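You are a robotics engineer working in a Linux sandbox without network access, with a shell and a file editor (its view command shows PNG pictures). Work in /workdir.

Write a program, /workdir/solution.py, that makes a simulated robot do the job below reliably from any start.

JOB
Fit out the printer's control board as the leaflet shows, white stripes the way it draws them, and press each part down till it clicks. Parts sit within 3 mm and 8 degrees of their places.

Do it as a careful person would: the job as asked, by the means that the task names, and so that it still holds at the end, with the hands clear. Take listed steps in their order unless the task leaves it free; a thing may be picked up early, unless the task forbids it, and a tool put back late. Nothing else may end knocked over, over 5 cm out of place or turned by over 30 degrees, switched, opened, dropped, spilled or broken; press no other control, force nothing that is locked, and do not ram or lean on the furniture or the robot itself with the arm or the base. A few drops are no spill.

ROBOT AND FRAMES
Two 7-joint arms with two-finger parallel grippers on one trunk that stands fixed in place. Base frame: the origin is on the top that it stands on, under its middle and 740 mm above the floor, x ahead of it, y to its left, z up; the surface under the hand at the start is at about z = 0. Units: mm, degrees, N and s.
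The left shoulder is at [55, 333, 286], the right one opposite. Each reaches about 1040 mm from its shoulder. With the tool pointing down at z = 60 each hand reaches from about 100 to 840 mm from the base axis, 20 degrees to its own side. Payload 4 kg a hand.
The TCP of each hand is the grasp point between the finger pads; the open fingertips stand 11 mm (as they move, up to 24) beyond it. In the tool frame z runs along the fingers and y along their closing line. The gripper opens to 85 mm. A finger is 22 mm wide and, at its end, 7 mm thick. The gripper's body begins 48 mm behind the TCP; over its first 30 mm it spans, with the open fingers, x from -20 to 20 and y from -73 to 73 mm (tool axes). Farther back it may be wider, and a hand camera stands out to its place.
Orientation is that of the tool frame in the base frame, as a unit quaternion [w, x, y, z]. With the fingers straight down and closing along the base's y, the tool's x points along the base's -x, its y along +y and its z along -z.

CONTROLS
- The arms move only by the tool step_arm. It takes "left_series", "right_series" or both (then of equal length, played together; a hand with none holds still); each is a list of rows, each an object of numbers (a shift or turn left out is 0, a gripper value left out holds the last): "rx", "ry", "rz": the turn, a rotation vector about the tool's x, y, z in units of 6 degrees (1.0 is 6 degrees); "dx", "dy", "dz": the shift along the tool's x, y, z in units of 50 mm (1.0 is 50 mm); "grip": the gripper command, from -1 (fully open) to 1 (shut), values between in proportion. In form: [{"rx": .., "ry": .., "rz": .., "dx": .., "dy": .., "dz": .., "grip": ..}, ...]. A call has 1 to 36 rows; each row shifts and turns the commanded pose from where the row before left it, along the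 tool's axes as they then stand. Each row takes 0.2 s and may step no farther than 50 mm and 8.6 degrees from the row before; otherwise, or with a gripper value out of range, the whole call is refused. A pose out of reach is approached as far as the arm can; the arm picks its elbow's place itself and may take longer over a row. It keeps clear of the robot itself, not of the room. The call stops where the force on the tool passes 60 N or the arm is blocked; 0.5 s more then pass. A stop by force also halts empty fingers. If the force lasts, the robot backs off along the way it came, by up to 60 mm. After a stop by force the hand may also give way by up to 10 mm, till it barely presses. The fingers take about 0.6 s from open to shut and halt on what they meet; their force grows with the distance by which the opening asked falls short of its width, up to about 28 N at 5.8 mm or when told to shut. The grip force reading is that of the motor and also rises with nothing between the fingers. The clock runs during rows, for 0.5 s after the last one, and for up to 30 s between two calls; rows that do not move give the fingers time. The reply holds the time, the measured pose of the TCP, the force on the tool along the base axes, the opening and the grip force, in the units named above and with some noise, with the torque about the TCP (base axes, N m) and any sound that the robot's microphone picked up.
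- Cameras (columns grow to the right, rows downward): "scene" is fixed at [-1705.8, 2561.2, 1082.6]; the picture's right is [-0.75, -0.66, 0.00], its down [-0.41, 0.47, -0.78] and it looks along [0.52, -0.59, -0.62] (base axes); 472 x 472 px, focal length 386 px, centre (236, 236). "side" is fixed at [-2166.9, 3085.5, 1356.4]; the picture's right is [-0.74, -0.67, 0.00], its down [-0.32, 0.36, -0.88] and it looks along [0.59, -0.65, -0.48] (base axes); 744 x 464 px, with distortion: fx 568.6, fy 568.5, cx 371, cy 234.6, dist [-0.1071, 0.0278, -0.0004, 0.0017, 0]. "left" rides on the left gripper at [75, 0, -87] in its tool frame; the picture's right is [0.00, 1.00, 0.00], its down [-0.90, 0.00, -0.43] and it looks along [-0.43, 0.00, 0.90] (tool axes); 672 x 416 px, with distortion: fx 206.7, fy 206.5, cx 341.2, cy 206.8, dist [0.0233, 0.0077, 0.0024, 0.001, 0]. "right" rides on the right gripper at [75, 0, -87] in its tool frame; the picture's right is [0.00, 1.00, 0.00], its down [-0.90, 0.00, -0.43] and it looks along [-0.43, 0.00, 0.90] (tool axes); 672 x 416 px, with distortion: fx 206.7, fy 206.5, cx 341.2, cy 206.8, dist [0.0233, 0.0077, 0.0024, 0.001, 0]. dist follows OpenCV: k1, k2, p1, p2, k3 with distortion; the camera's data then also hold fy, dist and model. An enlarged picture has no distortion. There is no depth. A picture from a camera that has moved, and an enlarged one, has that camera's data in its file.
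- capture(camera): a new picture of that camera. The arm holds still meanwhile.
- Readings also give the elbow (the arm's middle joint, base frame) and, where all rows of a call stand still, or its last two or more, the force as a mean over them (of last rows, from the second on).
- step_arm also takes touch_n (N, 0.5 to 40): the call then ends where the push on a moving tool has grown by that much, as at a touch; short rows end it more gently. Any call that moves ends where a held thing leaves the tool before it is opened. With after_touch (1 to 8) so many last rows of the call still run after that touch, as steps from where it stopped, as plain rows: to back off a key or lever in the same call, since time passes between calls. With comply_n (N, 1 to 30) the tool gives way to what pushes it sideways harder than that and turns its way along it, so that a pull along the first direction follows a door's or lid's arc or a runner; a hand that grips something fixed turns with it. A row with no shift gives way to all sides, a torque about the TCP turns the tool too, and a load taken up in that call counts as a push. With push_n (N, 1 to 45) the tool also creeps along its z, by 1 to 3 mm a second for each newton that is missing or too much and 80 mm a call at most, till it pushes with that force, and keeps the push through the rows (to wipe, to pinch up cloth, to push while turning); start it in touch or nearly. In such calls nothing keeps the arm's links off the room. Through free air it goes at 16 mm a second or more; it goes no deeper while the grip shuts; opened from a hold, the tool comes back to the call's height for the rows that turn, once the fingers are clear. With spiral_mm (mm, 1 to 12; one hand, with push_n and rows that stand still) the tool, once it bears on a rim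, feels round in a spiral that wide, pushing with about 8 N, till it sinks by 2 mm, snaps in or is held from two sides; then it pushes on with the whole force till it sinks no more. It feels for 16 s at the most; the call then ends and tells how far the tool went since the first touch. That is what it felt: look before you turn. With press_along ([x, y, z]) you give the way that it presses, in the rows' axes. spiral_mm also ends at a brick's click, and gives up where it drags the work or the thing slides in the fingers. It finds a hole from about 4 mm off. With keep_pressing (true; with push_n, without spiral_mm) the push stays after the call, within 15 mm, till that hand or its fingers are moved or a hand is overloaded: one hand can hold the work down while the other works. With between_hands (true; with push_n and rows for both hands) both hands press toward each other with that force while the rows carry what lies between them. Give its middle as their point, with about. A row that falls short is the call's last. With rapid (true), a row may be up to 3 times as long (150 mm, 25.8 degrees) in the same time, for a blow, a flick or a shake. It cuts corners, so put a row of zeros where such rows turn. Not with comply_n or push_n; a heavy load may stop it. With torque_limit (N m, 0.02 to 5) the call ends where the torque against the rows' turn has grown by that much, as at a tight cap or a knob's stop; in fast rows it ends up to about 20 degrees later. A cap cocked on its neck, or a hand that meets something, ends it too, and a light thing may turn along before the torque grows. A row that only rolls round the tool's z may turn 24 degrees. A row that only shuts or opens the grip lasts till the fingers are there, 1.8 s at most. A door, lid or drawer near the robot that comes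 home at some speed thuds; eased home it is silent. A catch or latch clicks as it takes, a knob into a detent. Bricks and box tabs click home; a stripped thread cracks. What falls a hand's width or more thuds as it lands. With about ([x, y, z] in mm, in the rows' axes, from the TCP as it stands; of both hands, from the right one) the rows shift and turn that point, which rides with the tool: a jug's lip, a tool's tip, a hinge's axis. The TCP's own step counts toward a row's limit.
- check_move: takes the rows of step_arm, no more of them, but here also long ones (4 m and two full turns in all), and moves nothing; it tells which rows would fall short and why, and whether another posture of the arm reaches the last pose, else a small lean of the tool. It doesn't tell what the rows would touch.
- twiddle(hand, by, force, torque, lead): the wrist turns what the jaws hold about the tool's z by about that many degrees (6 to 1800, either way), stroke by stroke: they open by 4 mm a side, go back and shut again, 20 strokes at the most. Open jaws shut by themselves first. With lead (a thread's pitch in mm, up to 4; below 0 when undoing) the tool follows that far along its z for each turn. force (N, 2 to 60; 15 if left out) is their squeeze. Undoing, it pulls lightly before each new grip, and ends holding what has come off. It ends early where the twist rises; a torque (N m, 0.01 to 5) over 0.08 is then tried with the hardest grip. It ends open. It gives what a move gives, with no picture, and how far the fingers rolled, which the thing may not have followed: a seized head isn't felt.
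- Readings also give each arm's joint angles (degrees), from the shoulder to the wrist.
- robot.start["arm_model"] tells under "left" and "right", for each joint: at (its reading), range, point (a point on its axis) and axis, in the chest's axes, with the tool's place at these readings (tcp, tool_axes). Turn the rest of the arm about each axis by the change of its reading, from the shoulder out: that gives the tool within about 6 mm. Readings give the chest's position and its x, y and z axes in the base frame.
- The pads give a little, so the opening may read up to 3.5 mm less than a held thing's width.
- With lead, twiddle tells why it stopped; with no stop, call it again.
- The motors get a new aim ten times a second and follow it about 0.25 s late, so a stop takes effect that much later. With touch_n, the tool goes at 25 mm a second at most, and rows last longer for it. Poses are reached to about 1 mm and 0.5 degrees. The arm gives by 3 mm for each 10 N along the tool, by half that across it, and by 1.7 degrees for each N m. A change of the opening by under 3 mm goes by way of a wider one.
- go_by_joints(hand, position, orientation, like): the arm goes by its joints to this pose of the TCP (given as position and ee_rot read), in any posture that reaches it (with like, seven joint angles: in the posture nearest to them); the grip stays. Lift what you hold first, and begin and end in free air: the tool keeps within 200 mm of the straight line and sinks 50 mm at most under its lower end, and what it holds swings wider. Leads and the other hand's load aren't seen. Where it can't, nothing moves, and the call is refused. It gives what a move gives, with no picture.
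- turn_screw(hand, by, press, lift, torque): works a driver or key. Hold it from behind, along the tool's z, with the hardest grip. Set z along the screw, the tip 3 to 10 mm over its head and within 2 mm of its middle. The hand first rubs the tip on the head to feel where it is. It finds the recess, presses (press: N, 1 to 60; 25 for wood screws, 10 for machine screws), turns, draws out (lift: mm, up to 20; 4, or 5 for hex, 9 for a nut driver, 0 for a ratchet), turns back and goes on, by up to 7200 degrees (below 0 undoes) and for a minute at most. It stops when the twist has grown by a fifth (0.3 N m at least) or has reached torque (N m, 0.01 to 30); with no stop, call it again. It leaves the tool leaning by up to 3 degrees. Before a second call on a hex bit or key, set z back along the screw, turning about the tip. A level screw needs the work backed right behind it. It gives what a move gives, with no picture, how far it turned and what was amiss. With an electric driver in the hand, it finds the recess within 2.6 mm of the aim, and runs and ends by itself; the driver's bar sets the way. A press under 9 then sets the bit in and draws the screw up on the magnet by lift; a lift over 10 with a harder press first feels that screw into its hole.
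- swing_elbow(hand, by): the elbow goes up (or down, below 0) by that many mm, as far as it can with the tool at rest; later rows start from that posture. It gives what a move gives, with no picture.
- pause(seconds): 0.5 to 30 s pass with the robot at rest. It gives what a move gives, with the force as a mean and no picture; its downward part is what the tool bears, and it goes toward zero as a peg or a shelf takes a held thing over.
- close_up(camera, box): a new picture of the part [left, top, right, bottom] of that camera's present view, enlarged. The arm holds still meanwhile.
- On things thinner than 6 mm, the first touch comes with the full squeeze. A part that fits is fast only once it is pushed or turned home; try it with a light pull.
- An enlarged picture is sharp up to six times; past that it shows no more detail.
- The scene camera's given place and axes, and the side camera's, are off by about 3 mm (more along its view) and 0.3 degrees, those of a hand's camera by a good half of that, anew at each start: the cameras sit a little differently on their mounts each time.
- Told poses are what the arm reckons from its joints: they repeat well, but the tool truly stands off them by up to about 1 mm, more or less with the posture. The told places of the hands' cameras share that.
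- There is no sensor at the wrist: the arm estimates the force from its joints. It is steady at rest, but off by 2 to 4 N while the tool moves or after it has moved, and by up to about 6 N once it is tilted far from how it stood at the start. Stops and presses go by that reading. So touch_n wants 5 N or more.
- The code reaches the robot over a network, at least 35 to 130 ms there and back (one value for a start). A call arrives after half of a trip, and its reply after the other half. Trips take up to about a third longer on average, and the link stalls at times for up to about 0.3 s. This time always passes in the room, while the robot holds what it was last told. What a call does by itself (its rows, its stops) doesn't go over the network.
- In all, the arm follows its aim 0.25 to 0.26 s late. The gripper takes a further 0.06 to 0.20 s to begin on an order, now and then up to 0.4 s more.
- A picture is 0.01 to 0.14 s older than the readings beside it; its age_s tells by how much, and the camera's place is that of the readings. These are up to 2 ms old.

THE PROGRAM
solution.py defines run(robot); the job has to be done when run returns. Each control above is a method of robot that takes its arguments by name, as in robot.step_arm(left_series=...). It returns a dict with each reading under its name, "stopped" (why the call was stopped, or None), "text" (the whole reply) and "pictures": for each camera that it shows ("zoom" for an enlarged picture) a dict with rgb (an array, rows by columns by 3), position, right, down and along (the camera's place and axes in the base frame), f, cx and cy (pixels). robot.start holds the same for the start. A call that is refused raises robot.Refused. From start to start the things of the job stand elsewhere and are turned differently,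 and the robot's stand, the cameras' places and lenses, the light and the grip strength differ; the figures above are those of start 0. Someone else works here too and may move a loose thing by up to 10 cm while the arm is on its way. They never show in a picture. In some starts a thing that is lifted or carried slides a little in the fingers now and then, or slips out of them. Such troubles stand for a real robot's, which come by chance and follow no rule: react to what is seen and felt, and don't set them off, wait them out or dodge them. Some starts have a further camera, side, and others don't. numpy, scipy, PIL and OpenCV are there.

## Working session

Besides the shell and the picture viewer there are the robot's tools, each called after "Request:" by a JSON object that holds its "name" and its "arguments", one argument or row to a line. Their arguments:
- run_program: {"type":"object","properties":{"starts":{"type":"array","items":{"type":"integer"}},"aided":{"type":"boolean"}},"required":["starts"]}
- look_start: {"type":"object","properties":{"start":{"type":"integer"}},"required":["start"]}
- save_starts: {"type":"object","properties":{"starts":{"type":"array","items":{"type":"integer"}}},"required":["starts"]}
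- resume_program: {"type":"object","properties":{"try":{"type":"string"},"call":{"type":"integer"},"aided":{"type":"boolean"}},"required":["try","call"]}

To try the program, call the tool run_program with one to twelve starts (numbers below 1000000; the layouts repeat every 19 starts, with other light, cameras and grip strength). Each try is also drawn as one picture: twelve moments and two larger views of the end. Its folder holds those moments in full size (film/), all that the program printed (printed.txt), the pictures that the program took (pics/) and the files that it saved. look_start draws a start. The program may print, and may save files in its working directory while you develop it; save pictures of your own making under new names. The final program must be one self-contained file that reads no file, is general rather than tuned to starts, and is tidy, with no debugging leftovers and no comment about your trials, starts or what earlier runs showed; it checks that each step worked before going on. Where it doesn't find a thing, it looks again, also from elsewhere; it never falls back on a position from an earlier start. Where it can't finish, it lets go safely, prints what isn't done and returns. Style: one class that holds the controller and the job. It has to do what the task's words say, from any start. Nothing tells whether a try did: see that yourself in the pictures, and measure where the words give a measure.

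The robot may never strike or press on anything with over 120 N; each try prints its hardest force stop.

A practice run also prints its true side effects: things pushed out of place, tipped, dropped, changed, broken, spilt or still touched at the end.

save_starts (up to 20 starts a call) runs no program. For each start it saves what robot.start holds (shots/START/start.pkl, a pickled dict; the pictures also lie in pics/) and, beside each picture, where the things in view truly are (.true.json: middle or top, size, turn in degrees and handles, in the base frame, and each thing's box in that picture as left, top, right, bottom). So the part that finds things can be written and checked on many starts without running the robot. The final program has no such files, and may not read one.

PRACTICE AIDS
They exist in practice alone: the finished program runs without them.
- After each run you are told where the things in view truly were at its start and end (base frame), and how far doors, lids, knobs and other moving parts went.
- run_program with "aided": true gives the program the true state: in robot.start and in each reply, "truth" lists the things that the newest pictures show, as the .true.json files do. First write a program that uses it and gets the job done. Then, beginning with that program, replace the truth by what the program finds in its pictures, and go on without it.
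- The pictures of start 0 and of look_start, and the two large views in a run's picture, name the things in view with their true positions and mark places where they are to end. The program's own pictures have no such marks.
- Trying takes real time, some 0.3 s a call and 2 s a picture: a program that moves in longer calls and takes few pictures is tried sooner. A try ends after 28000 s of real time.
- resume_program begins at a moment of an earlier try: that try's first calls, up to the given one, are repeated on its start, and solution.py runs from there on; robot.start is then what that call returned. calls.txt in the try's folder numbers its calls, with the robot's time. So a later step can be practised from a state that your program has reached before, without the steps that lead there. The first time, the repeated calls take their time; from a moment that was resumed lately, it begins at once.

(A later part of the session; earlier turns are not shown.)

View /workdir/pics/starts_0.png

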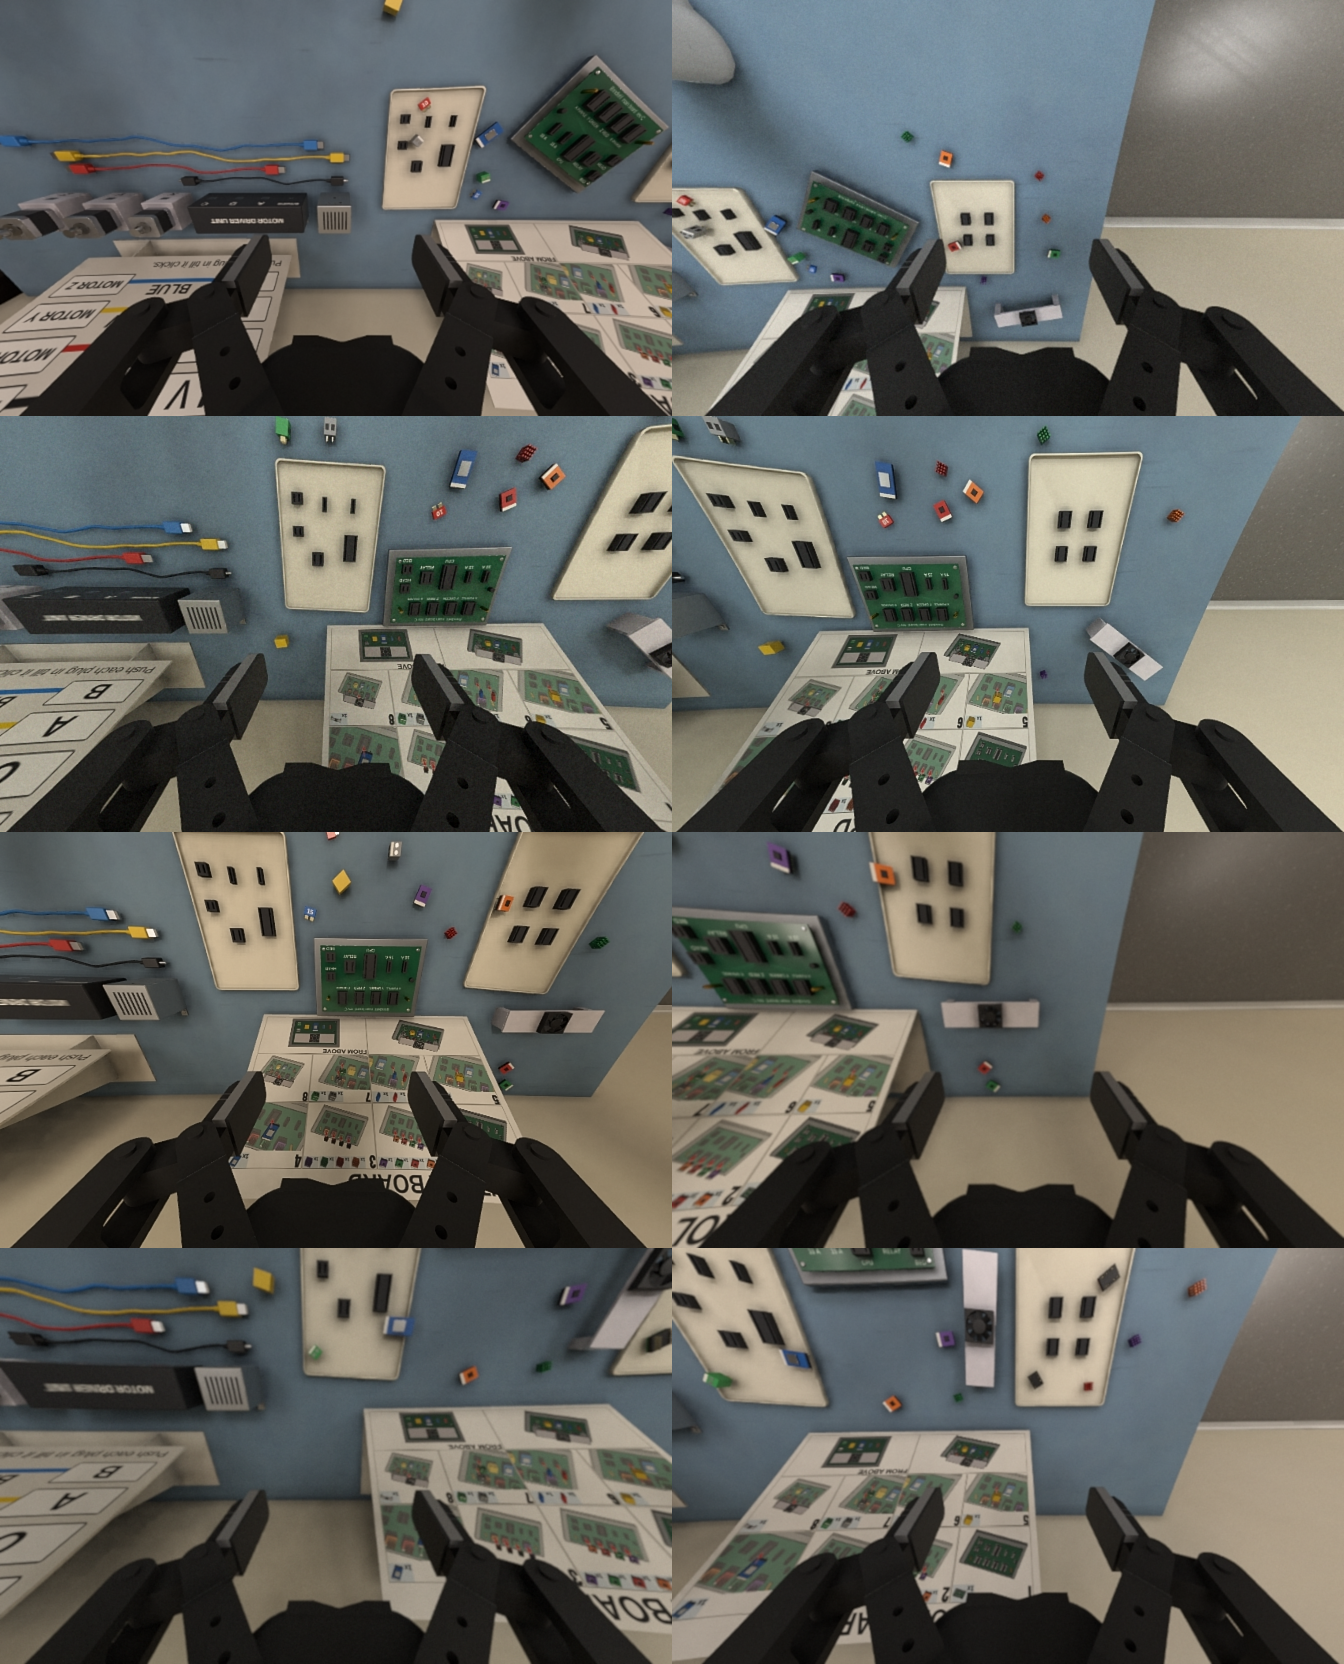

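```bash
cd /workdir; mkdir -p dev; cat > dev/lib0.py <<'E'
import math, pickle, time
import numpy as np, cv2
from scipy.spatial.transform import Rotation as Rot
DOWN=np.array([[-1.,0,0],[0,1,0],[0,0,-1]])
def Rz(a): return Rot.from_euler('z',a,degrees=True).as_matrix()
def Ry(a): return Rot.from_euler('y',a,degrees=True).as_matrix()
def Rx(a): return Rot.from_euler('x',a,degrees=True).as_matrix()
def q2R(q): return Rot.from_quat([q[1],q[2],q[3],q[0]]).as_matrix()
def R2q(R):
    q=Rot.from_matrix(R).as_quat(); return [float(q[3]),float(q[0]),float(q[1]),float(q[2])]
class B:
    def __init__(s,robot):
        s.r=robot; s.last=robot.start; s.n=0
    def pose(s,h): return np.array(s.last[h+'_position'],float),q2R(s.last[h+'_ee_rot'])
    def rows(s,p0,R0,p1,R1,step=40,turn=8,grip=None,n=None):
        rv=Rot.from_matrix(R0.T@R1).as_rotvec()
        n=n or max(1,math.ceil(np.linalg.norm(p1-p0)/step),math.ceil(np.degrees(np.linalg.norm(rv))/turn))
        out=[];R=R0
        for i in range(n):
            d=R.T@(p1-p0)/n/50; r=np.degrees(rv)/n/6
            row=dict(dx=d[0],dy=d[1],dz=d[2],rx=r[0],ry=r[1],rz=r[2])
            row={k:float(v) for k,v in row.items()}
            if grip is not None: row['grip']=grip
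            out.append(row); R=R@Rot.from_rotvec(rv/n).as_matrix()
        return out
    def step(s,h,rows,**k):
        s.last=s.r.step_arm(**{h+'_series':rows},**k); return s.last
    def move(s,h,p,R,step=40,grip=None,**k):
        p0,R0=s.pose(h); p=np.array(p,float)
        rows=s.rows(p0,R0,p,R,step=step,grip=grip)
        for i in range(0,len(rows),36):
            s.step(h,rows[i:i+36],**k)
            if s.last['stopped']: break
        p1,R1=s.pose(h)
        print(h,'move',np.round(p,1),'err',np.round(p1-p,2),round(np.degrees(Rot.from_matrix(R.T@R1).magnitude()),2),s.last['stopped'],'t',s.last['time'],'F',s.last[h+'_contact_force'],s.last[h+'_joint angles'])
        return s.last
    def keep(s,name,pic):
        pickle.dump(pic,open(name+'.pkl','wb')); cv2.imwrite(name+'.png',pic['rgb'][:,:,::-1]); return pic
    def cap(s,h,name):
        r=s.r.capture(camera=h); return s.keep(name,r['pictures'][h])
    def zoom(s,h,box,name):
        r=s.r.close_up(camera=h,box=[int(b) for b in box]); return s.keep(name,r['pictures']['zoom'])
def project(pic,P):
    d=np.asarray(P,float)-pic['position']; z=d@pic['along']; x=d@pic['right']/z; y=d@pic['down']/z
    if pic.get('dist') is not None:
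        k1,k2,p1,p2,k3=pic['dist']; r2=x*x+y*y; f=1+k1*r2+k2*r2*r2+k3*r2**3
        x,y=x*f+2*p1*x*y+p2*(r2+2*x*x),y*f+p1*(r2+2*y*y)+2*p2*x*y
    return np.stack([pic['cx']+pic['f']*x,pic['cy']+pic.get('fy',pic['f'])*y],-1)
E
cat > dev/ex1.py <<'E'
def run(robot):
    b=B(robot)
    h='right'
    b.move(h,[380,21,260],Ry(-50)@DOWN)
    print(b.last['text'], list(b.last.keys()), list(b.last['pictures']))
    p=b.cap(h,'a0')
    print({k:v for k,v in p.items() if k!='rgb'})
    z=b.zoom(h,[170,0,510,240],'a1')
    print({k:v for k,v in z.items() if k!='rgb'},z['rgb'].shape)
    i=0
    for y in (0,70,140):
        for x in (190,290,390):
            z=b.zoom(h,[x,y,x+112,y+80],f'z{i}'); i+=1
    print({k:v for k,v in z.items() if k!='rgb'},z['rgb'].shape)
    b.move(h,[464+60,18,170],DOWN) if False else None
    b.move(h,[464,18,150],DOWN)
    p=b.cap(h,'b0')
    c=project(p,[464,18,20])
    b.zoom(h,[c[0]-110,c[1]-80,c[0]+110,c[1]+80],'b1')
    print(robot.start.get('truth'))
    print(b.last['text'])
E
cat dev/lib0.py dev/ex1.py > solution.py
```

```text
(no output)
```

Request:
{"name": "run_program", "arguments": {
  "starts": [1],
  "aided": true
}}

```text
start 1: the program ran to its end; ended at 5 s after 15 calls; force stops 0; side effects: none; picture: runs/003_start1/film.png
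truly, at the start (base frame, mm): control board middle [464.0, 18.0, 21.0], turned -89.0 degrees; red motor driver middle [325.0, 87.0, 7.0], turned -67.0 degrees; orange motor driver middle [299.0, 137.0, 7.0], turned 142.0 degrees; processor module middle [287.0, 11.0, 7.0], turned -97.0 degrees; bed relay middle [571.0, -283.0, 12.0], turned -172.0 degrees; red fuse middle [337.0, -9.0, 3.0], turned 27.0 degrees; green terminal plug middle [244.0, -242.0, 8.0], turned -11.0 degrees; grey terminal plug middle [244.0, -179.0, 8.0], turned 85.0 degrees; purple heat sink middle [651.0, 267.0, 7.0], turned 25.0 degrees; green heat sink middle [233.0, 239.0, 7.0], turned -146.0 degrees; red heat sink middle [271.0, 93.0, 7.0], turned -22.0 degrees; orange heat sink middle [333.0, 453.0, 7.0], turned -30.0 degrees; fan bridge middle [573.0, 422.0, 24.0], turned -127.0 degrees; right module tray middle [391.0, -184.0, 7.0], turned -93.0 degrees; left module tray middle [368.0, 300.0, 7.0], turned -90.0 degrees; board leaflet middle [632.0, 21.0, 133.0], turned -89.0 degrees
truly, at the end (base frame, mm): control board middle [464.0, 18.0, 21.0], turned -89.0 degrees; red motor driver middle [325.0, 87.0, 7.0], turned -67.0 degrees; orange motor driver middle [299.0, 137.0, 7.0], turned 142.0 degrees; processor module middle [287.0, 11.0, 7.0], turned -97.0 degrees; bed relay middle [571.0, -283.0, 12.0], turned -172.0 degrees; red fuse middle [337.0, -9.0, 3.0], turned 27.0 degrees; green terminal plug middle [244.0, -242.0, 8.0], turned -11.0 degrees; grey terminal plug middle [244.0, -179.0, 8.0], turned 85.0 degrees; purple heat sink middle [651.0, 267.0, 7.0], turned 25.0 degrees; green heat sink middle [233.0, 239.0, 7.0], turned -146.0 degrees; red heat sink middle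 [271.0, 93.0, 7.0], turned -22.0 degrees; orange heat sink middle [333.0, 453.0, 7.0], turned -30.0 degrees; fan bridge middle [573.0, 422.0, 24.0], turned -127.0 degrees; board leaflet middle [632.0, 21.0, 133.0], turned -89.0 degrees; right module tray middle [391.0, -184.0, 7.0], turned -93.0 degrees; left module tray middle [368.0, 300.0, 7.0], turned -90.0 degrees
w': -97.0, 'tilt': 0, 'foot_top_z': [0.0, 15.0]}, {'name': 'bed relay', 'centre': [571.0, -283.0, 12.0], 'size': [19.0, 22.0, 24.0], 'yaw': -172.0, 'tilt': 0, 'foot_top_z': [0.0, 24.0]}, {'name': 'red fuse', 'centre': [337.0, -9.0, 3.0], 'size': [5.0, 19.0, 19.0], 'yaw': 27.0, 'tilt': 90, 'foot_top_z': [0.0, 5.0]}, {'name': 'green terminal plug', 'centre': [244.0, -242.0, 8.0], 'size': [16.0, 16.0, 23.0], 'yaw': -11.0, 'tilt': 90, 'foot_top_z': [0.0, 16.0]}, {'name': 'grey terminal plug', 'centre': [244.0, -179.0, 8.0], 'size': [16.0, 16.0, 23.0], 'yaw': 85.0, 'tilt': 90, 'foot_top_z': [0.0, 16.0]}, {'name': 'purple heat sink', 'centre': [651.0, 267.0, 7.0], 'size': [13.0, 13.0, 13.0], 'yaw': 25.0, 'tilt': 0, 'foot_top_z': [0.0, 13.0]}, {'name': 'green heat sink', 'centre': [233.0, 239.0, 7.0], 'size': [13.0, 13.0, 13.0], 'yaw': -146.0, 'tilt': 0, 'foot_top_z': [0.0, 13.0]}, {'name': 'red heat sink', 'centre': [271.0, 93.0, 7.0], 'size': [13.0, 13.0, 13.0], 'yaw': -22.0, 'tilt': 0, 'foot_top_z': [0.0, 13.0]}, {'name': 'orange heat sink', 'centre': [333.0, 453.0, 7.0], 'size': [13.0, 13.0, 13.0], 'yaw': -30.0, 'tilt': 0, 'foot_top_z': [0.0, 13.0]}, {'name': 'fan bridge', 'centre': [573.0, 422.0, 24.0], 'size': [162.0, 44.0, 47.0], 'yaw': -127.0, 'tilt': 0, 'foot_top_z': [0.0, 47.0]}, {'name': 'right module tray', 'centre': [391.0, -184.0, 7.0], 'size': [160.0, 230.0, 14.0], 'yaw': -93.0, 'tilt': 0, 'foot_top_z':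 [0.0, 14.0]}, {'name': 'left module tray', 'centre': [368.0, 300.0, 7.0], 'size': [160.0, 230.0, 14.0], 'yaw': -90.0, 'tilt': 0, 'foot_top_z': [0.0, 14.0]}, {'name': 'board leaflet', 'centre': [632.0, 21.0, 133.0], 'size': [420.0, 193.0, 265.0], 'yaw': -89.0, 'tilt': 0, 'foot_top_z': [0.0, 265.0]}]
time: 5.2
left_position: [415.0, 197.2, 293.6]
left_ee_rot: [0.002, 0.0, 1.0, 0.0]
left_contact_force: [0.1, -3.5, 0.0]
left_ft_torque: [0.52, -0.01, 0.11]
left_finger_gap: 85.0
left_finger_force: 0.0
left_joint angles: [-8.7, 14.0, -36.6, 96.1, 8.8, 72.7, 150.3]
left_elbow: [156.1, 351.0, 695.1]
right_position: [462.9, 18.6, 150.3]
right_ee_rot: [-0.004, -0.003, 1.0, 0.0]
right_contact_force: [-1.0, 0.3, -0.1]
right_ft_torque: [-0.14, -0.21, 0.02]
right_finger_gap: 85.0
right_finger_force: 0.0
right_joint angles: [22.8, 42.8, -32.2, 80.4, 23.4, 63.8, 121.8]
right_elbow: [324.0, -226.1, 596.9]
right joints allow a turn about the tool's z of: [360.0, -80.0]
chest position: [-0.0, -0.0, 285.7]
chest axes: [[1.0, 0.0, 0.0], [0.0, 1.0, 0.0], [0.0, 0.0, 1.0]]
```

```bash
cd /workdir; ls runs/003_start1 runs/003_start1/*/ | head -90 | tr '\n' ' '; cut -c1-400 runs/003_start1/printed.txt | head -32; cat runs/003_start1/calls.txt | cut -c1-150
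```

```text
runs/003_start1: a0.pkl a0.png a1.pkl a1.png b0.pkl b0.png b1.pkl b1.png calls.txt film film.png pics printed.txt solution.py z0.pkl z0.png z1.pkl z1.png z2.pkl z2.png z3.pkl z3.png z4.pkl z4.png z5.pkl z5.png z6.pkl z6.png z7.pkl z7.png z8.pkl z8.png  runs/003_start1/film/: 00_0s.png 01_0s.png 02_0s.png 03_5s.png 04_5s.png 05_5s.png 06_5s.png 07_5s.png 08_5s.png 09_5s.png 10_5s.png 11_5s.png  runs/003_start1/pics/: 000_left.json 000_left.png 000_right.json 000_right.png 000_scene.json 000_scene.png 000_side.json 000_side.png 002_right.json 002_right.png 003_zoom.json 003_zoom.png 004_zoom.json 004_zoom.png 005_zoom.json 005_zoom.png 006_zoom.json 006_zoom.png 007_zoom.json 007_zoom.png 008_zoom.json 008_zoom.png 009_zoom.json 009_zoom.png 010_zoom.json 010_zoom.png 011_zoom.json 011_zoom.png 012_zoom.json 012_zoom.png 015_right.json 015_right.png 016_zoom.json 016_zoom.png right move [380.  21. 260.] err [ 0.2 -0.2  0.6] 0.13 None t 2.3 F [1.9, 1.4, -2.2] [67.7, 20.0, -11.3, 115.5, 68.7, 58.2, 55.6]
time: 2.3
left_position: [415.1, 197.3, 293.4]
left_ee_rot: [0.001, 0.0, 1.0, 0.0]
left_contact_force: [-0.5, -2.1, -1.1]
left_ft_torque: [0.36, -0.08, 0.1]
left_finger_gap: 85.0
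left_finger_force: 0.1
left_joint angles: [-8.7, 14.1, -36.6, 96.0, 8.8, 72.7, 150.3]
left_elbow: [156.9, 350.9, 694.9]
right_position: [380.2, 20.8, 260.6]
right_ee_rot: [0.423, 0.001, 0.906, 0.0]
right_contact_force: [1.9, 1.4, -2.2]
right_ft_torque: [-0.13, -0.1, -0.22]
right_finger_gap: 85.0
right_finger_force: 0.1
right_joint angles: [67.7, 20.0, -11.3, 115.5, 68.7, 58.2, 55.6]
right_elbow: [119.0, -199.9, 681.9]
right joints allow a turn about the tool's z of: [240.0, -120.0]
chest position: [-0.0, -0.0, 285.7]
chest axes: [[1.0, 0.0, 0.0], [0.0, 1.0, 0.0], [0.0, 0.0, 1.0]] ['stopped', 'text', 'time', 'left_position', 'left_ee_rot', 'left_contact_force', 'left_ft_torque', 'left_finger_gap', 'left_finger_force', 'left_joint angles', 'left_elbow', 'right_position', 'right_ee_rot', 'right_contact_force', 'right_ft_torque', 'right_finger_gap', 'right_finger_force', 'right_joint angles', 'right_elbow', "right
{'position': array([264.8,  21.4, 259.1]), 'right': array([-3.0e-04,  1.0e+00,  1.7e-03]), 'down': array([ 0.2496, -0.0015,  0.9684]), 'along': array([ 9.684e-01,  7.000e-04, -2.496e-01]), 'f': 206.7, 'cx': 341.2, 'cy': 206.8, 'fy': 206.5, 'dist': array([0.0233, 0.0077, 0.0024, 0.001 , 0.    ]), 'model': 'radial', 'age_s': 0.099}
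{'position': array([264.7,  21.3, 259. ]), 'right': array([-9.0e-04,  1.0e+00,  1.4e-03]), 'down': array([ 0.2492, -0.0011,  0.9685]), 'along': array([ 0.9685,  0.0012, -0.2492]), 'f': 364.9, 'cx': 338.6, 'cy': 357.3, 'age_s': 0.08} (416, 672, 3)
{'position': array([264.7,  20.9, 258.8]), 'right': array([-1.8e-03,  1.0e+00,  8.0e-04]), 'down': array([ 2.497e-01, -3.000e-04,  9.684e-01]), 'along': array([ 0.9684,  0.002 , -0.2497]), 'f': 1076.0, 'cx': -201.8, 'cy': 347.6, 'age_s': 0.075} (416, 672, 3)
right move [464.  18. 150.] err [-1.1  0.6  0.3] 0.57 None t 5.2 F [-1.0, 0.3, -0.1] [22.8, 42.8, -32.2, 80.4, 23.4, 63.8, 121.8]
[{'name': 'control board', 'centre': [464.0, 18.0, 21.0], 'size': [200.0, 144.0, 41.0], 'yaw': -89.0, 'tilt': 0, 'foot_top_z': [0.0, 41.0]}, {'name': 'red motor driver', 'centre': [325.0, 87.0, 7.0], 'size': [19.0, 25.0, 14.0], 'yaw': -67.0, 'tilt': 0, 'foot_top_z': [0.0, 14.0]}, {'name': 'orange motor driver', 'centre': [299.0, 137.0, 7.0], 'size': [19.0, 25.0, 14.0], 'yaw': 142.0, 'tilt': 0, 'fo
time: 5.2
left_position: [415.0, 197.2, 293.6]
left_ee_rot: [0.002, 0.0, 1.0, 0.0]
left_contact_force: [0.1, -3.5, 0.0]
left_ft_torque: [0.52, -0.01, 0.11]
left_finger_gap: 85.0
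1 2.3 s step_arm
2 2.4 s capture
3 2.5 s close_up
4 2.6 s close_up
5 2.7 s close_up
6 2.7 s close_up
7 2.8 s close_up
8 2.9 s close_up
9 3.0 s close_up
10 3.1 s close_up
11 3.1 s close_up
12 3.2 s close_up
13 5.2 s step_arm
14 5.3 s capture
15 5.4 s close_up
```

View /workdir/runs/003_start1/a0.png

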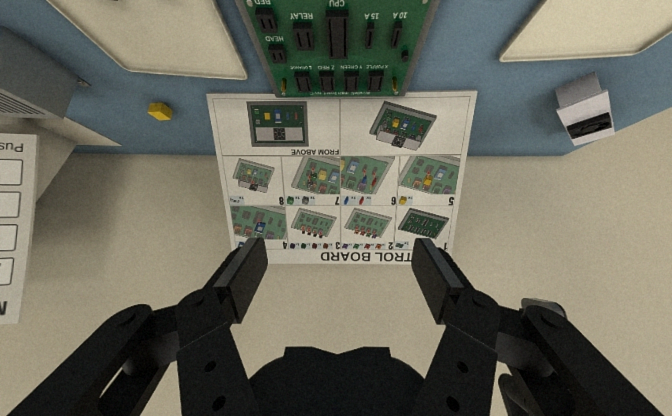

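View /workdir/runs/003_start1/b1.png

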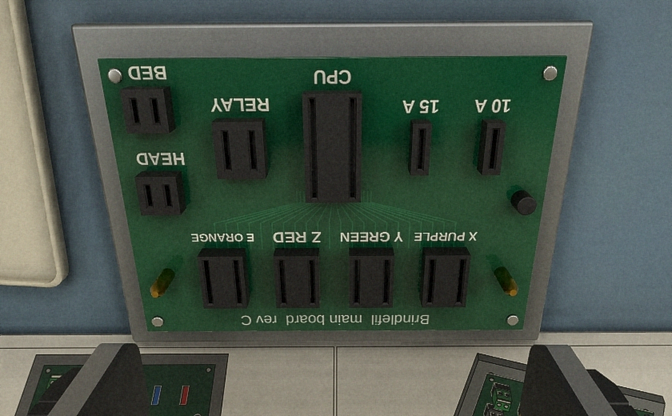

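```bash
cd /workdir; cat > dev/ex2.py <<'E'
def run(robot):
    b=B(robot)
    h='right'
    y0=21
    up=np.array([135,0,265.])/297; n=np.array([-up[2],0,up[0]]); o=np.array([536,y0,2.])
    R=Ry(-55)@DOWN
    k=0
    for v,us in ((212,(157,52,-52,-157)),(135,(157,52,-52,-157)),(50,(105,-105))):
        for u in us:
            c=o+up*v+np.array([0,u,0])
            cam=c+n*(230 if v>60 else 260)
            p=cam-R@np.array([75,0,-87.])
            if u==us[0] or True: b.move(h,p,R)
            pic=b.cap(h,'full')
            w,hh=(58,42) if v>60 else (80,50)
            q=project(pic,[c+np.array([0,a*w,0])+up*e*hh for a in(-1,1) for e in(-1,1)])
            b.zoom(h,[*q.min(0),*q.max(0)],f'p{k}'); k+=1
E
cat dev/lib0.py dev/ex2.py > solution.py
```

```text
(no output)
```

Request:
{"name": "run_program", "arguments": {
  "starts": [1],
  "aided": true
}}

```text
start 1: the program ran to its end; ended at 19 s after 30 calls; force stops 0; side effects: none; picture: runs/004_start1/film.png
truly, at the start (base frame, mm): control board middle [464.0, 18.0, 21.0], turned -89.0 degrees; red motor driver middle [325.0, 87.0, 7.0], turned -67.0 degrees; orange motor driver middle [299.0, 137.0, 7.0], turned 142.0 degrees; processor module middle [287.0, 11.0, 7.0], turned -97.0 degrees; bed relay middle [571.0, -283.0, 12.0], turned -172.0 degrees; red fuse middle [337.0, -9.0, 3.0], turned 27.0 degrees; green terminal plug middle [244.0, -242.0, 8.0], turned -11.0 degrees; grey terminal plug middle [244.0, -179.0, 8.0], turned 85.0 degrees; purple heat sink middle [651.0, 267.0, 7.0], turned 25.0 degrees; green heat sink middle [233.0, 239.0, 7.0], turned -146.0 degrees; red heat sink middle [271.0, 93.0, 7.0], turned -22.0 degrees; orange heat sink middle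 [333.0, 453.0, 7.0], turned -30.0 degrees; fan bridge middle [573.0, 422.0, 24.0], turned -127.0 degrees; right module tray middle [391.0, -184.0, 7.0], turned -93.0 degrees; left module tray middle [368.0, 300.0, 7.0], turned -90.0 degrees; board leaflet middle [632.0, 21.0, 133.0], turned -89.0 degrees
truly, at the end (base frame, mm): control board middle [464.0, 18.0, 21.0], turned -89.0 degrees; red motor driver middle [325.0, 87.0, 7.0], turned -67.0 degrees; orange motor driver middle [299.0, 137.0, 7.0], turned 142.0 degrees; processor module middle [287.0, 11.0, 7.0], turned -97.0 degrees; bed relay middle [571.0, -283.0, 12.0], turned -172.0 degrees; red fuse middle [337.0, -9.0, 3.0], turned 27.0 degrees; green terminal plug middle [244.0, -242.0, 8.0], turned -11.0 degrees; grey terminal plug middle [244.0, -179.0, 8.0], turned 85.0 degrees; purple heat sink middle [651.0, 267.0, 7.0], turned 25.0 degrees; green heat sink middle [233.0, 239.0, 7.0], turned -146.0 degrees; red heat sink middle [271.0, 93.0, 7.0], turned -22.0 degrees; orange heat sink middle [333.0, 453.0, 7.0], turned -30.0 degrees; fan bridge middle [573.0, 422.0, 24.0], turned -127.0 degrees; right module tray middle [391.0, -184.0, 7.0], turned -93.0 degrees; board leaflet middle [632.0, 21.0, 133.0], turned -89.0 degrees; left module tray middle [368.0, 300.0, 7.0], turned -90.0 degrees
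right move [541.4 178.  307.2] err [-17.63 -69.1    0.26] 10.68 None t 2.4 F [1.5, -13.6, 2.3] [42.2, 32.3, -28.8, 83.6, 65.1, 60.8, 85.5]
right move [541.4  73.  307.2] err [-3.93  7.1  -1.04] 1.94 None t 3.5 F [-0.3, 1.0, -1.9] [47.5, 32.1, -22.3, 91.6, 77.8, 62.4, 71.4]
right move [541.4 -31.  307.2] err [-0.03 -0.1  -0.14] 0.41 None t 5.6 F [0.5, 0.2, -1.5] [36.9, 20.3, -20.6, 110.3, 83.4, 49.1, 65.9]
right move [ 541.4 -136.   307.2] err [-0.83 -0.9  -0.44] 0.34 None t 7.0 F [2.7, 2.1, -0.6] [25.9, 10.4, -16.3, 123.3, 91.9, 35.1, 62.7]
right move [506.4 178.  238.5] err [ 12.17 -58.9   10.46] 4.79 None t 9.5 F [3.7, -35.4, -0.4] [49.0, 36.3, -22.8, 96.7, 86.7, 56.6, 58.5]
right move [506.4  73.  238.5] err [-3.53 18.6   1.46] 2.31 None t 10.6 F [8.8, -14.4, 3.3] [52.1, 37.0, -21.5, 96.9, 81.9, 63.1, 57.7]
right move [506.4 -31.  238.5] err [-11.23   8.5    2.86] 3.33 None t 12.2 F [1.5, 2.0, -1.0] [45.1, 27.2, -21.0, 117.2, 89.8, 57.8, 49.5]
right move [ 506.4 -136.   238.5] err [-0.13 -0.9   0.76] 0.28 None t 13.5 F [1.5, 1.8, -1.3] [30.5, 17.5, -17.6, 133.9, 109.8, 44.0, 36.5]
right move [441.  126.  176.3] err [ 0.97 -0.9   0.47] 0.21 None t 16.4 F [1.2, 1.1, -2.3] [59.4, 44.3, -23.1, 99.6, 86.5, 67.8, 45.0]
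right move [441.  -84.  176.3] err [ 0.27  1.   -0.63] 0.46 None t 19.1 F [0.0, 0.1, 0.0] [46.5, 30.0, -20.9, 136.2, 104.4, 59.2, 21.6]
```

```bash
cd /workdir; python3 -c "
import cv2,numpy as np
I=[cv2.imread(f'runs/004_start1/p{k}.png')[::-1,::-1] for k in range(10)]
cv2.imwrite('pics/leafA.png',np.vstack([np.hstack(I[0:2]),np.hstack(I[2:4]),np.hstack(I[4:6])]))
cv2.imwrite('pics/leafB.png',np.vstack([np.hstack(I[6:8]),np.hstack(I[8:10])]))
"
```

```text
(no output)
```

View /workdir/pics/leafA.png

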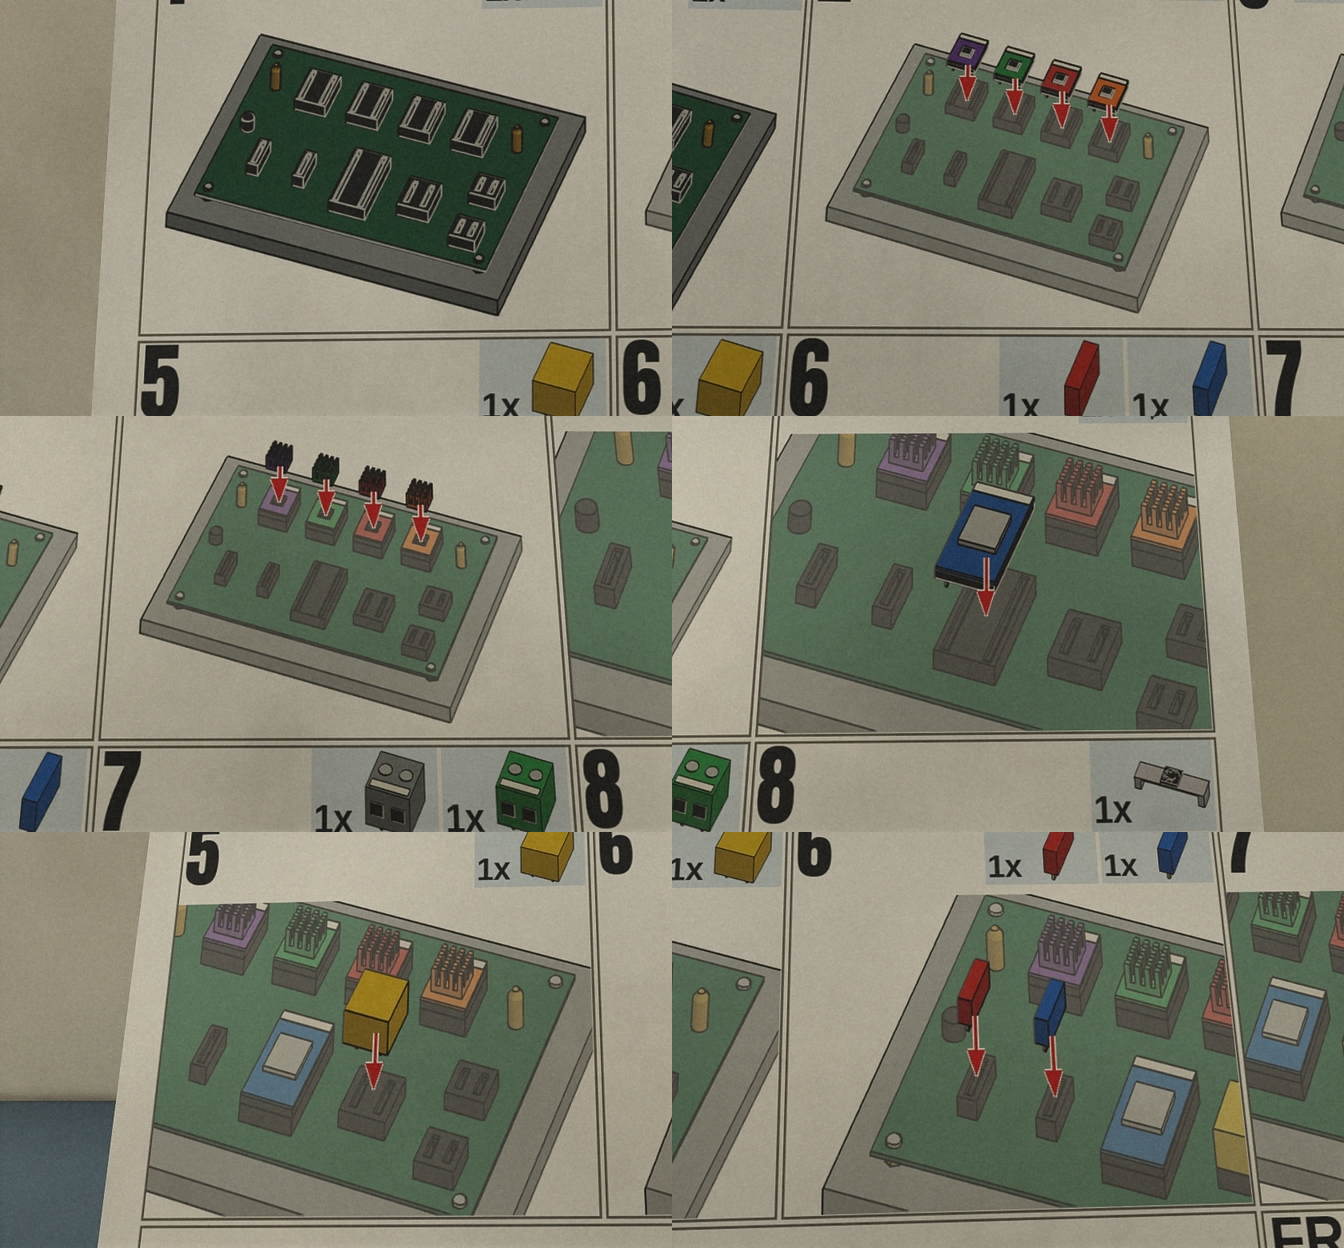

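View /workdir/pics/leafB.png

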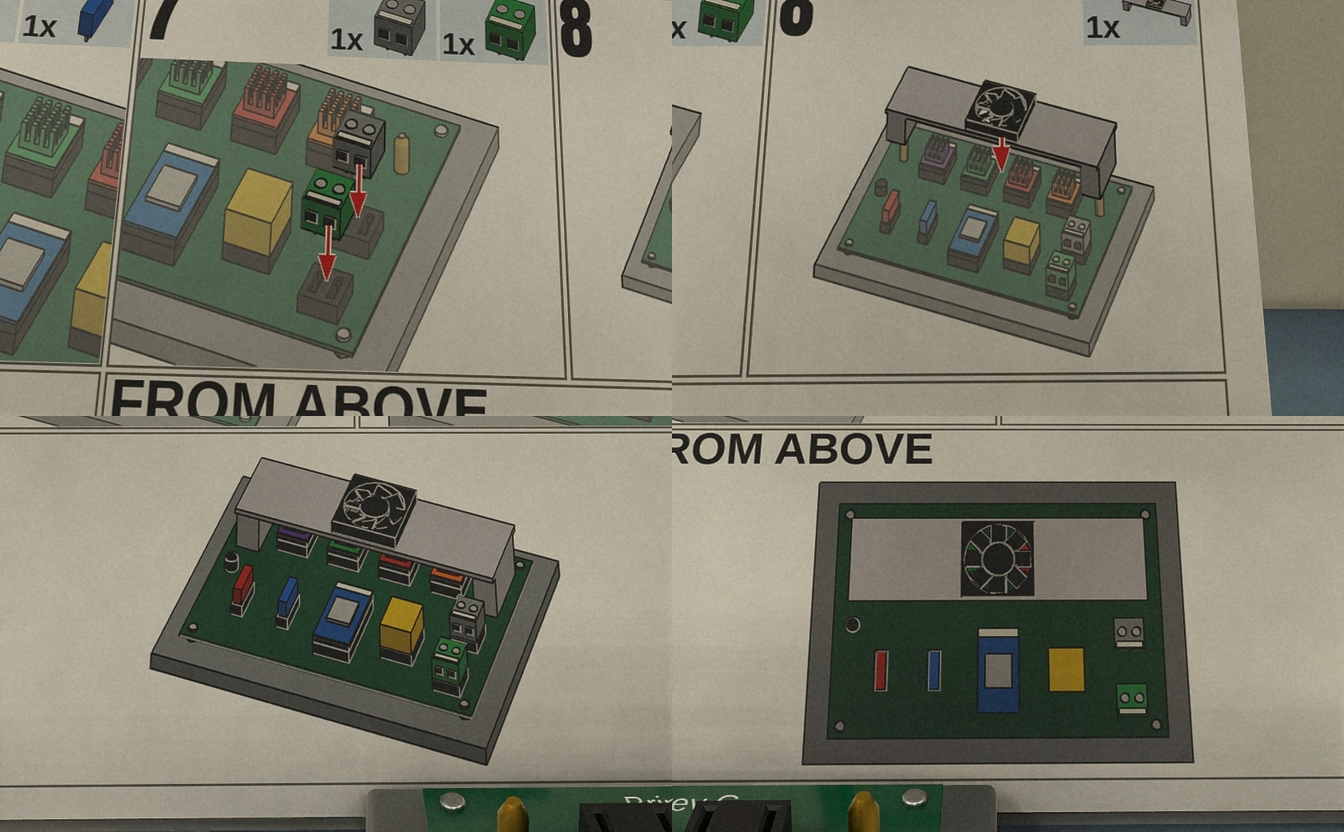

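```bash
cd /workdir
cat > dev/ex3.py <<'E'
def run(robot):
    b=B(robot)
    T={t['name']:t for t in robot.start['truth']}
    b.move('right',[300,-600,350],DOWN)
    def look(h,name,c,yaw,tilt,dist=150,half=22):
        R=Rz(yaw)@Ry(-tilt)@DOWN
        d=R@np.array([-0.17,0,0.985])
        p=np.array(c)-d*dist-R@np.array([75,0,-87.])
        b.move(h,p,R)
        pic=b.r.capture(camera=h)['pictures'][h]
        q=project(pic,c); w=max(56,half*206/dist*1.6)
        b.zoom(h,[q[0]-w,q[1]-w*.62,q[0]+w,q[1]+w*.62],name)
    for n in ('red motor driver','red heat sink','processor module','red fuse'):
        c=T[n]['centre']
        look('left',n.replace(' ','_')+'0',c,0,-10,dist=150)
        look('left',n.replace(' ','_')+'1',c,-90,40,dist=130)
    c=T['fan bridge']['centre']
    look('left','fan0',c,0,-10,dist=220,half=80)
    look('left','fan1',c,-37,40,dist=220,half=80)
    look('left','fan2',c,50,45,dist=220,half=80)
    look('left','ltray',T['left module tray']['centre'],0,10,dist=250,half=120)
    b.move('left',[300,600,350],DOWN)
    b.move('right',[400,-200,300],DOWN)
    for n in ('green terminal plug','grey terminal plug','bed relay'):
        c=T[n]['centre']
        look('right',n.replace(' ','_')+'0',c,90 if n[0]=='g' else 0,-10,dist=150)
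        look('right',n.replace(' ','_')+'1',c,180 if n[0]=='g' else 0,35,dist=130)
    look('right','rtray',T['right module tray']['centre'],0,10,dist=250,half=120)
E
cat dev/lib0.py dev/ex3.py > solution.py
```

```text
(no output)
```

Request:
{"name": "run_program", "arguments": {
  "starts": [20],
  "aided": true
}}

```text
start 20: the program ran to its end; ended at 73 s after 60 calls; force stops 0; side effects: none; picture: runs/005_start20/film.png
truly, at the start (base frame, mm): control board middle [464.0, 18.0, 21.0], turned -89.0 degrees; red motor driver middle [325.0, 87.0, 7.0], turned -67.0 degrees; orange motor driver middle [299.0, 137.0, 7.0], turned 142.0 degrees; processor module middle [287.0, 11.0, 7.0], turned -97.0 degrees; bed relay middle [571.0, -283.0, 12.0], turned -172.0 degrees; red fuse middle [337.0, -10.0, 3.0], turned 27.0 degrees; green terminal plug middle [244.0, -243.0, 8.0], turned -11.0 degrees; grey terminal plug middle [244.0, -179.0, 8.0], turned 85.0 degrees; purple heat sink middle [651.0, 267.0, 7.0], turned 25.0 degrees; green heat sink middle [233.0, 239.0, 7.0], turned -146.0 degrees; red heat sink middle [271.0, 93.0, 7.0], turned -22.0 degrees; orange heat sink middle [333.0, 453.0, 7.0], turned -30.0 degrees; fan bridge middle [573.0, 422.0, 24.0], turned -127.0 degrees; right module tray middle [391.0, -184.0, 7.0], turned -93.0 degrees; left module tray middle [368.0, 300.0, 7.0], turned -90.0 degrees; board leaflet middle [632.0, 21.0, 133.0], turned -89.0 degrees
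truly, at the end (base frame, mm): control board middle [464.0, 18.0, 21.0], turned -89.0 degrees; red motor driver middle [325.0, 87.0, 7.0], turned -67.0 degrees; orange motor driver middle [299.0, 137.0, 7.0], turned 142.0 degrees; processor module middle [287.0, 11.0, 7.0], turned -97.0 degrees; bed relay middle [571.0, -283.0, 12.0], turned -172.0 degrees; red fuse middle [337.0, -10.0, 3.0], turned 27.0 degrees; purple heat sink middle [651.0, 267.0, 7.0], turned 25.0 degrees; red heat sink middle [271.0, 93.0, 7.0], turned -22.0 degrees; orange heat sink middle [333.0, 453.0, 7.0], turned -30.0 degrees; fan bridge middle [573.0, 422.0, 24.0], turned -127.0 degrees; right module tray middle [391.0, -184.0, 7.0], turned -93.0 degrees; yellow plug middle [387.0, -378.0, 8.0], turned 0.0 degrees; black plug middle [435.0, -380.0, 8.0], turned 0.0 degrees; blue plug middle [363.0, -428.0, 8.0], turned 0.0 degrees; board leaflet middle [632.0, 21.0, 133.0], turned -89.0 degrees; red plug middle [411.0, -508.0, 8.0], turned 0.0 degrees
7.1, 107.9]
left move [271.   78.9  72.4] err [18.    3.64 -3.85] 29.07 None t 18.2 F [-1.2, -1.1, 0.2] [7.3, 31.7, -25.5, 145.1, 39.5, -14.4, 175.2]
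left move [346.3  11.   58.2] err [ 0.6  -0.5   0.17] 0.23 None t 20.7 F [0.6, -0.9, -1.7] [27.9, 42.8, -23.5, 100.5, 11.9, 46.9, 124.7]
left move [287.   -3.1  72.4] err [-0.8   0.44 -0.05] 0.26 None t 24.1 F [-0.2, -1.0, -0.1] [33.6, 36.7, 4.6, 141.4, 63.7, -41.7, 175.4]
left move [396.3 -10.   54.2] err [ 0.1  -0.7  -0.13] 0.13 None t 27.6 F [-0.3, -0.8, -1.7] [19.8, 51.5, -37.3, 89.6, 25.9, 55.7, 116.5]
left move [337.  -24.1  68.4] err [0.1  0.94 0.65] 0.33 None t 31.0 F [-2.2, -3.3, 1.7] [18.4, 39.8, -13.9, 130.9, 70.0, -28.0, 170.1]
left move [632.6 422.  145.2] err [ 0.35 -0.4   0.9 ] 0.34 None t 35.7 F [1.8, -2.8, 0.1] [10.4, 57.9, 49.5, 56.1, 144.4, -89.4, 28.9]
left move [529.4 454.8 147.5] err [-0.72 -0.14  0.48] 0.23 None t 38.4 F [-1.1, -3.3, 2.4] [-37.8, 31.3, 0.8, 114.5, 115.2, -44.1, 128.0]
left move [531.1 372.1 142.3] err [-0.84  1.79 -0.5 ] 0.16 None t 42.8 F [-0.5, -1.2, 2.1] [64.6, 48.9, 67.5, 125.1, -24.8, 9.2, 137.9]
left move [372.4 300.  169.5] err [-0.35 -0.7   0.53] 0.29 None t 45.8 F [-1.1, -1.3, 0.4] [19.8, 6.0, 14.7, 131.0, -1.2, 33.4, 175.5]
left move [300. 600. 350.] err [ 1.1 -1.6 -0.8] 0.38 None t 50.9 F [0.1, -1.9, -0.1] [-98.8, 47.7, -110.6, 90.2, 46.0, 104.7, 174.7]
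right move [ 400. -200.  300.] err [-1.7 -0.3  0.3] 0.11 None t 54.4 F [0.5, -0.4, -0.6] [-34.5, 27.3, -81.4, 97.0, 27.4, 79.8, 128.9]
right move [ 244.  -183.7   59.2] err [-0.1  -0.5   0.47] 0.45 None t 58.1 F [0.6, -2.5, -0.8] [-0.1, 52.2, -73.3, 136.5, 65.1, 61.4, 149.3]
right move [ 224.2 -243.    72. ] err [ 9.59 32.9  -7.17] 55.09 None t 60.7 F [1.0, -0.5, -1.6] [-9.4, 106.3, -127.1, 137.0, 62.4, 117.3, 175.2]
right move [ 244.  -119.7   59.2] err [0.7  0.5  0.57] 0.4 None t 62.7 F [1.3, -0.9, -0.3] [8.7, 81.2, -97.2, 127.2, 71.5, 97.6, 133.1]
right move [ 224.2 -179.    72. ] err [ 9.79 31.9  -6.37] 52.98 None t 65.0 F [0.5, 0.0, 0.1] [0.0, 107.3, -126.2, 131.1, 68.5, 117.3, 175.4]
right move [ 630.3 -283.    63.2] err [-0.8   1.1   0.87] 0.33 None t 69.1 F [0.2, -0.1, -2.1] [-20.3, 82.7, -89.5, 60.6, 76.9, 101.0, 138.8]
right move [ 590.8 -283.    76. ] err [-0.29 -0.5   0.43] 0.28 None t 71.1 F [-2.0, -1.1, -1.7] [-38.1, 80.3, -87.5, 122.4, 118.7, 80.4, 90.7]
right move [ 395.4 -184.   169.5] err [ 0.25 -0.6  -1.77] 0.57 None t 73.1 F [-0.5, -1.5, -1.3] [-23.7, 63.8, -104.6, 121.0, 70.7, 90.1, 79.7]
```

```bash
cd /workdir; cat > dev/mont.py <<'E'
import cv2,numpy as np,sys
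def mont(files,out,cols=3,scale=0.75,rot=False,crop=None):
    I=[]
    for f in files:
        a=cv2.imread(f) if isinstance(f,str) else f
        if crop: a=a[crop[1]:crop[3],crop[0]:crop[2]]
        if rot: a=a[::-1,::-1]
        I.append(cv2.resize(a,None,fx=scale,fy=scale,interpolation=cv2.INTER_AREA))
    h=max(a.shape[0] for a in I); w=max(a.shape[1] for a in I)
    I=[cv2.copyMakeBorder(a,0,h-a.shape[0],0,w-a.shape[1],0) for a in I]
    while len(I)%cols: I.append(I[0]*0)
    cv2.imwrite(out,np.vstack([np.hstack(I[i:i+cols]) for i in range(0,len(I),cols)]))
if __name__=='__main__':
    mont(sys.argv[4:],sys.argv[1],int(sys.argv[2]),float(sys.argv[3]))
E
python3 -c "
import sys; sys.path.insert(0,'dev')
from mont import *
d='runs/005_start20/'
mont([d+n+k+'.png' for n in ('red_motor_driver','red_heat_sink','processor_module','red_fuse','green_terminal_plug','grey_terminal_plug') for k in '01'],'pics/m.png',4,0.9,True,(136,8,536,408))
mont([d+n+'.png' for n in ('fan0','fan1','fan2','ltray','rtray','bed_relay1')],'pics/m2.png',3,0.7,True)
"
```

```text
(no output)
```

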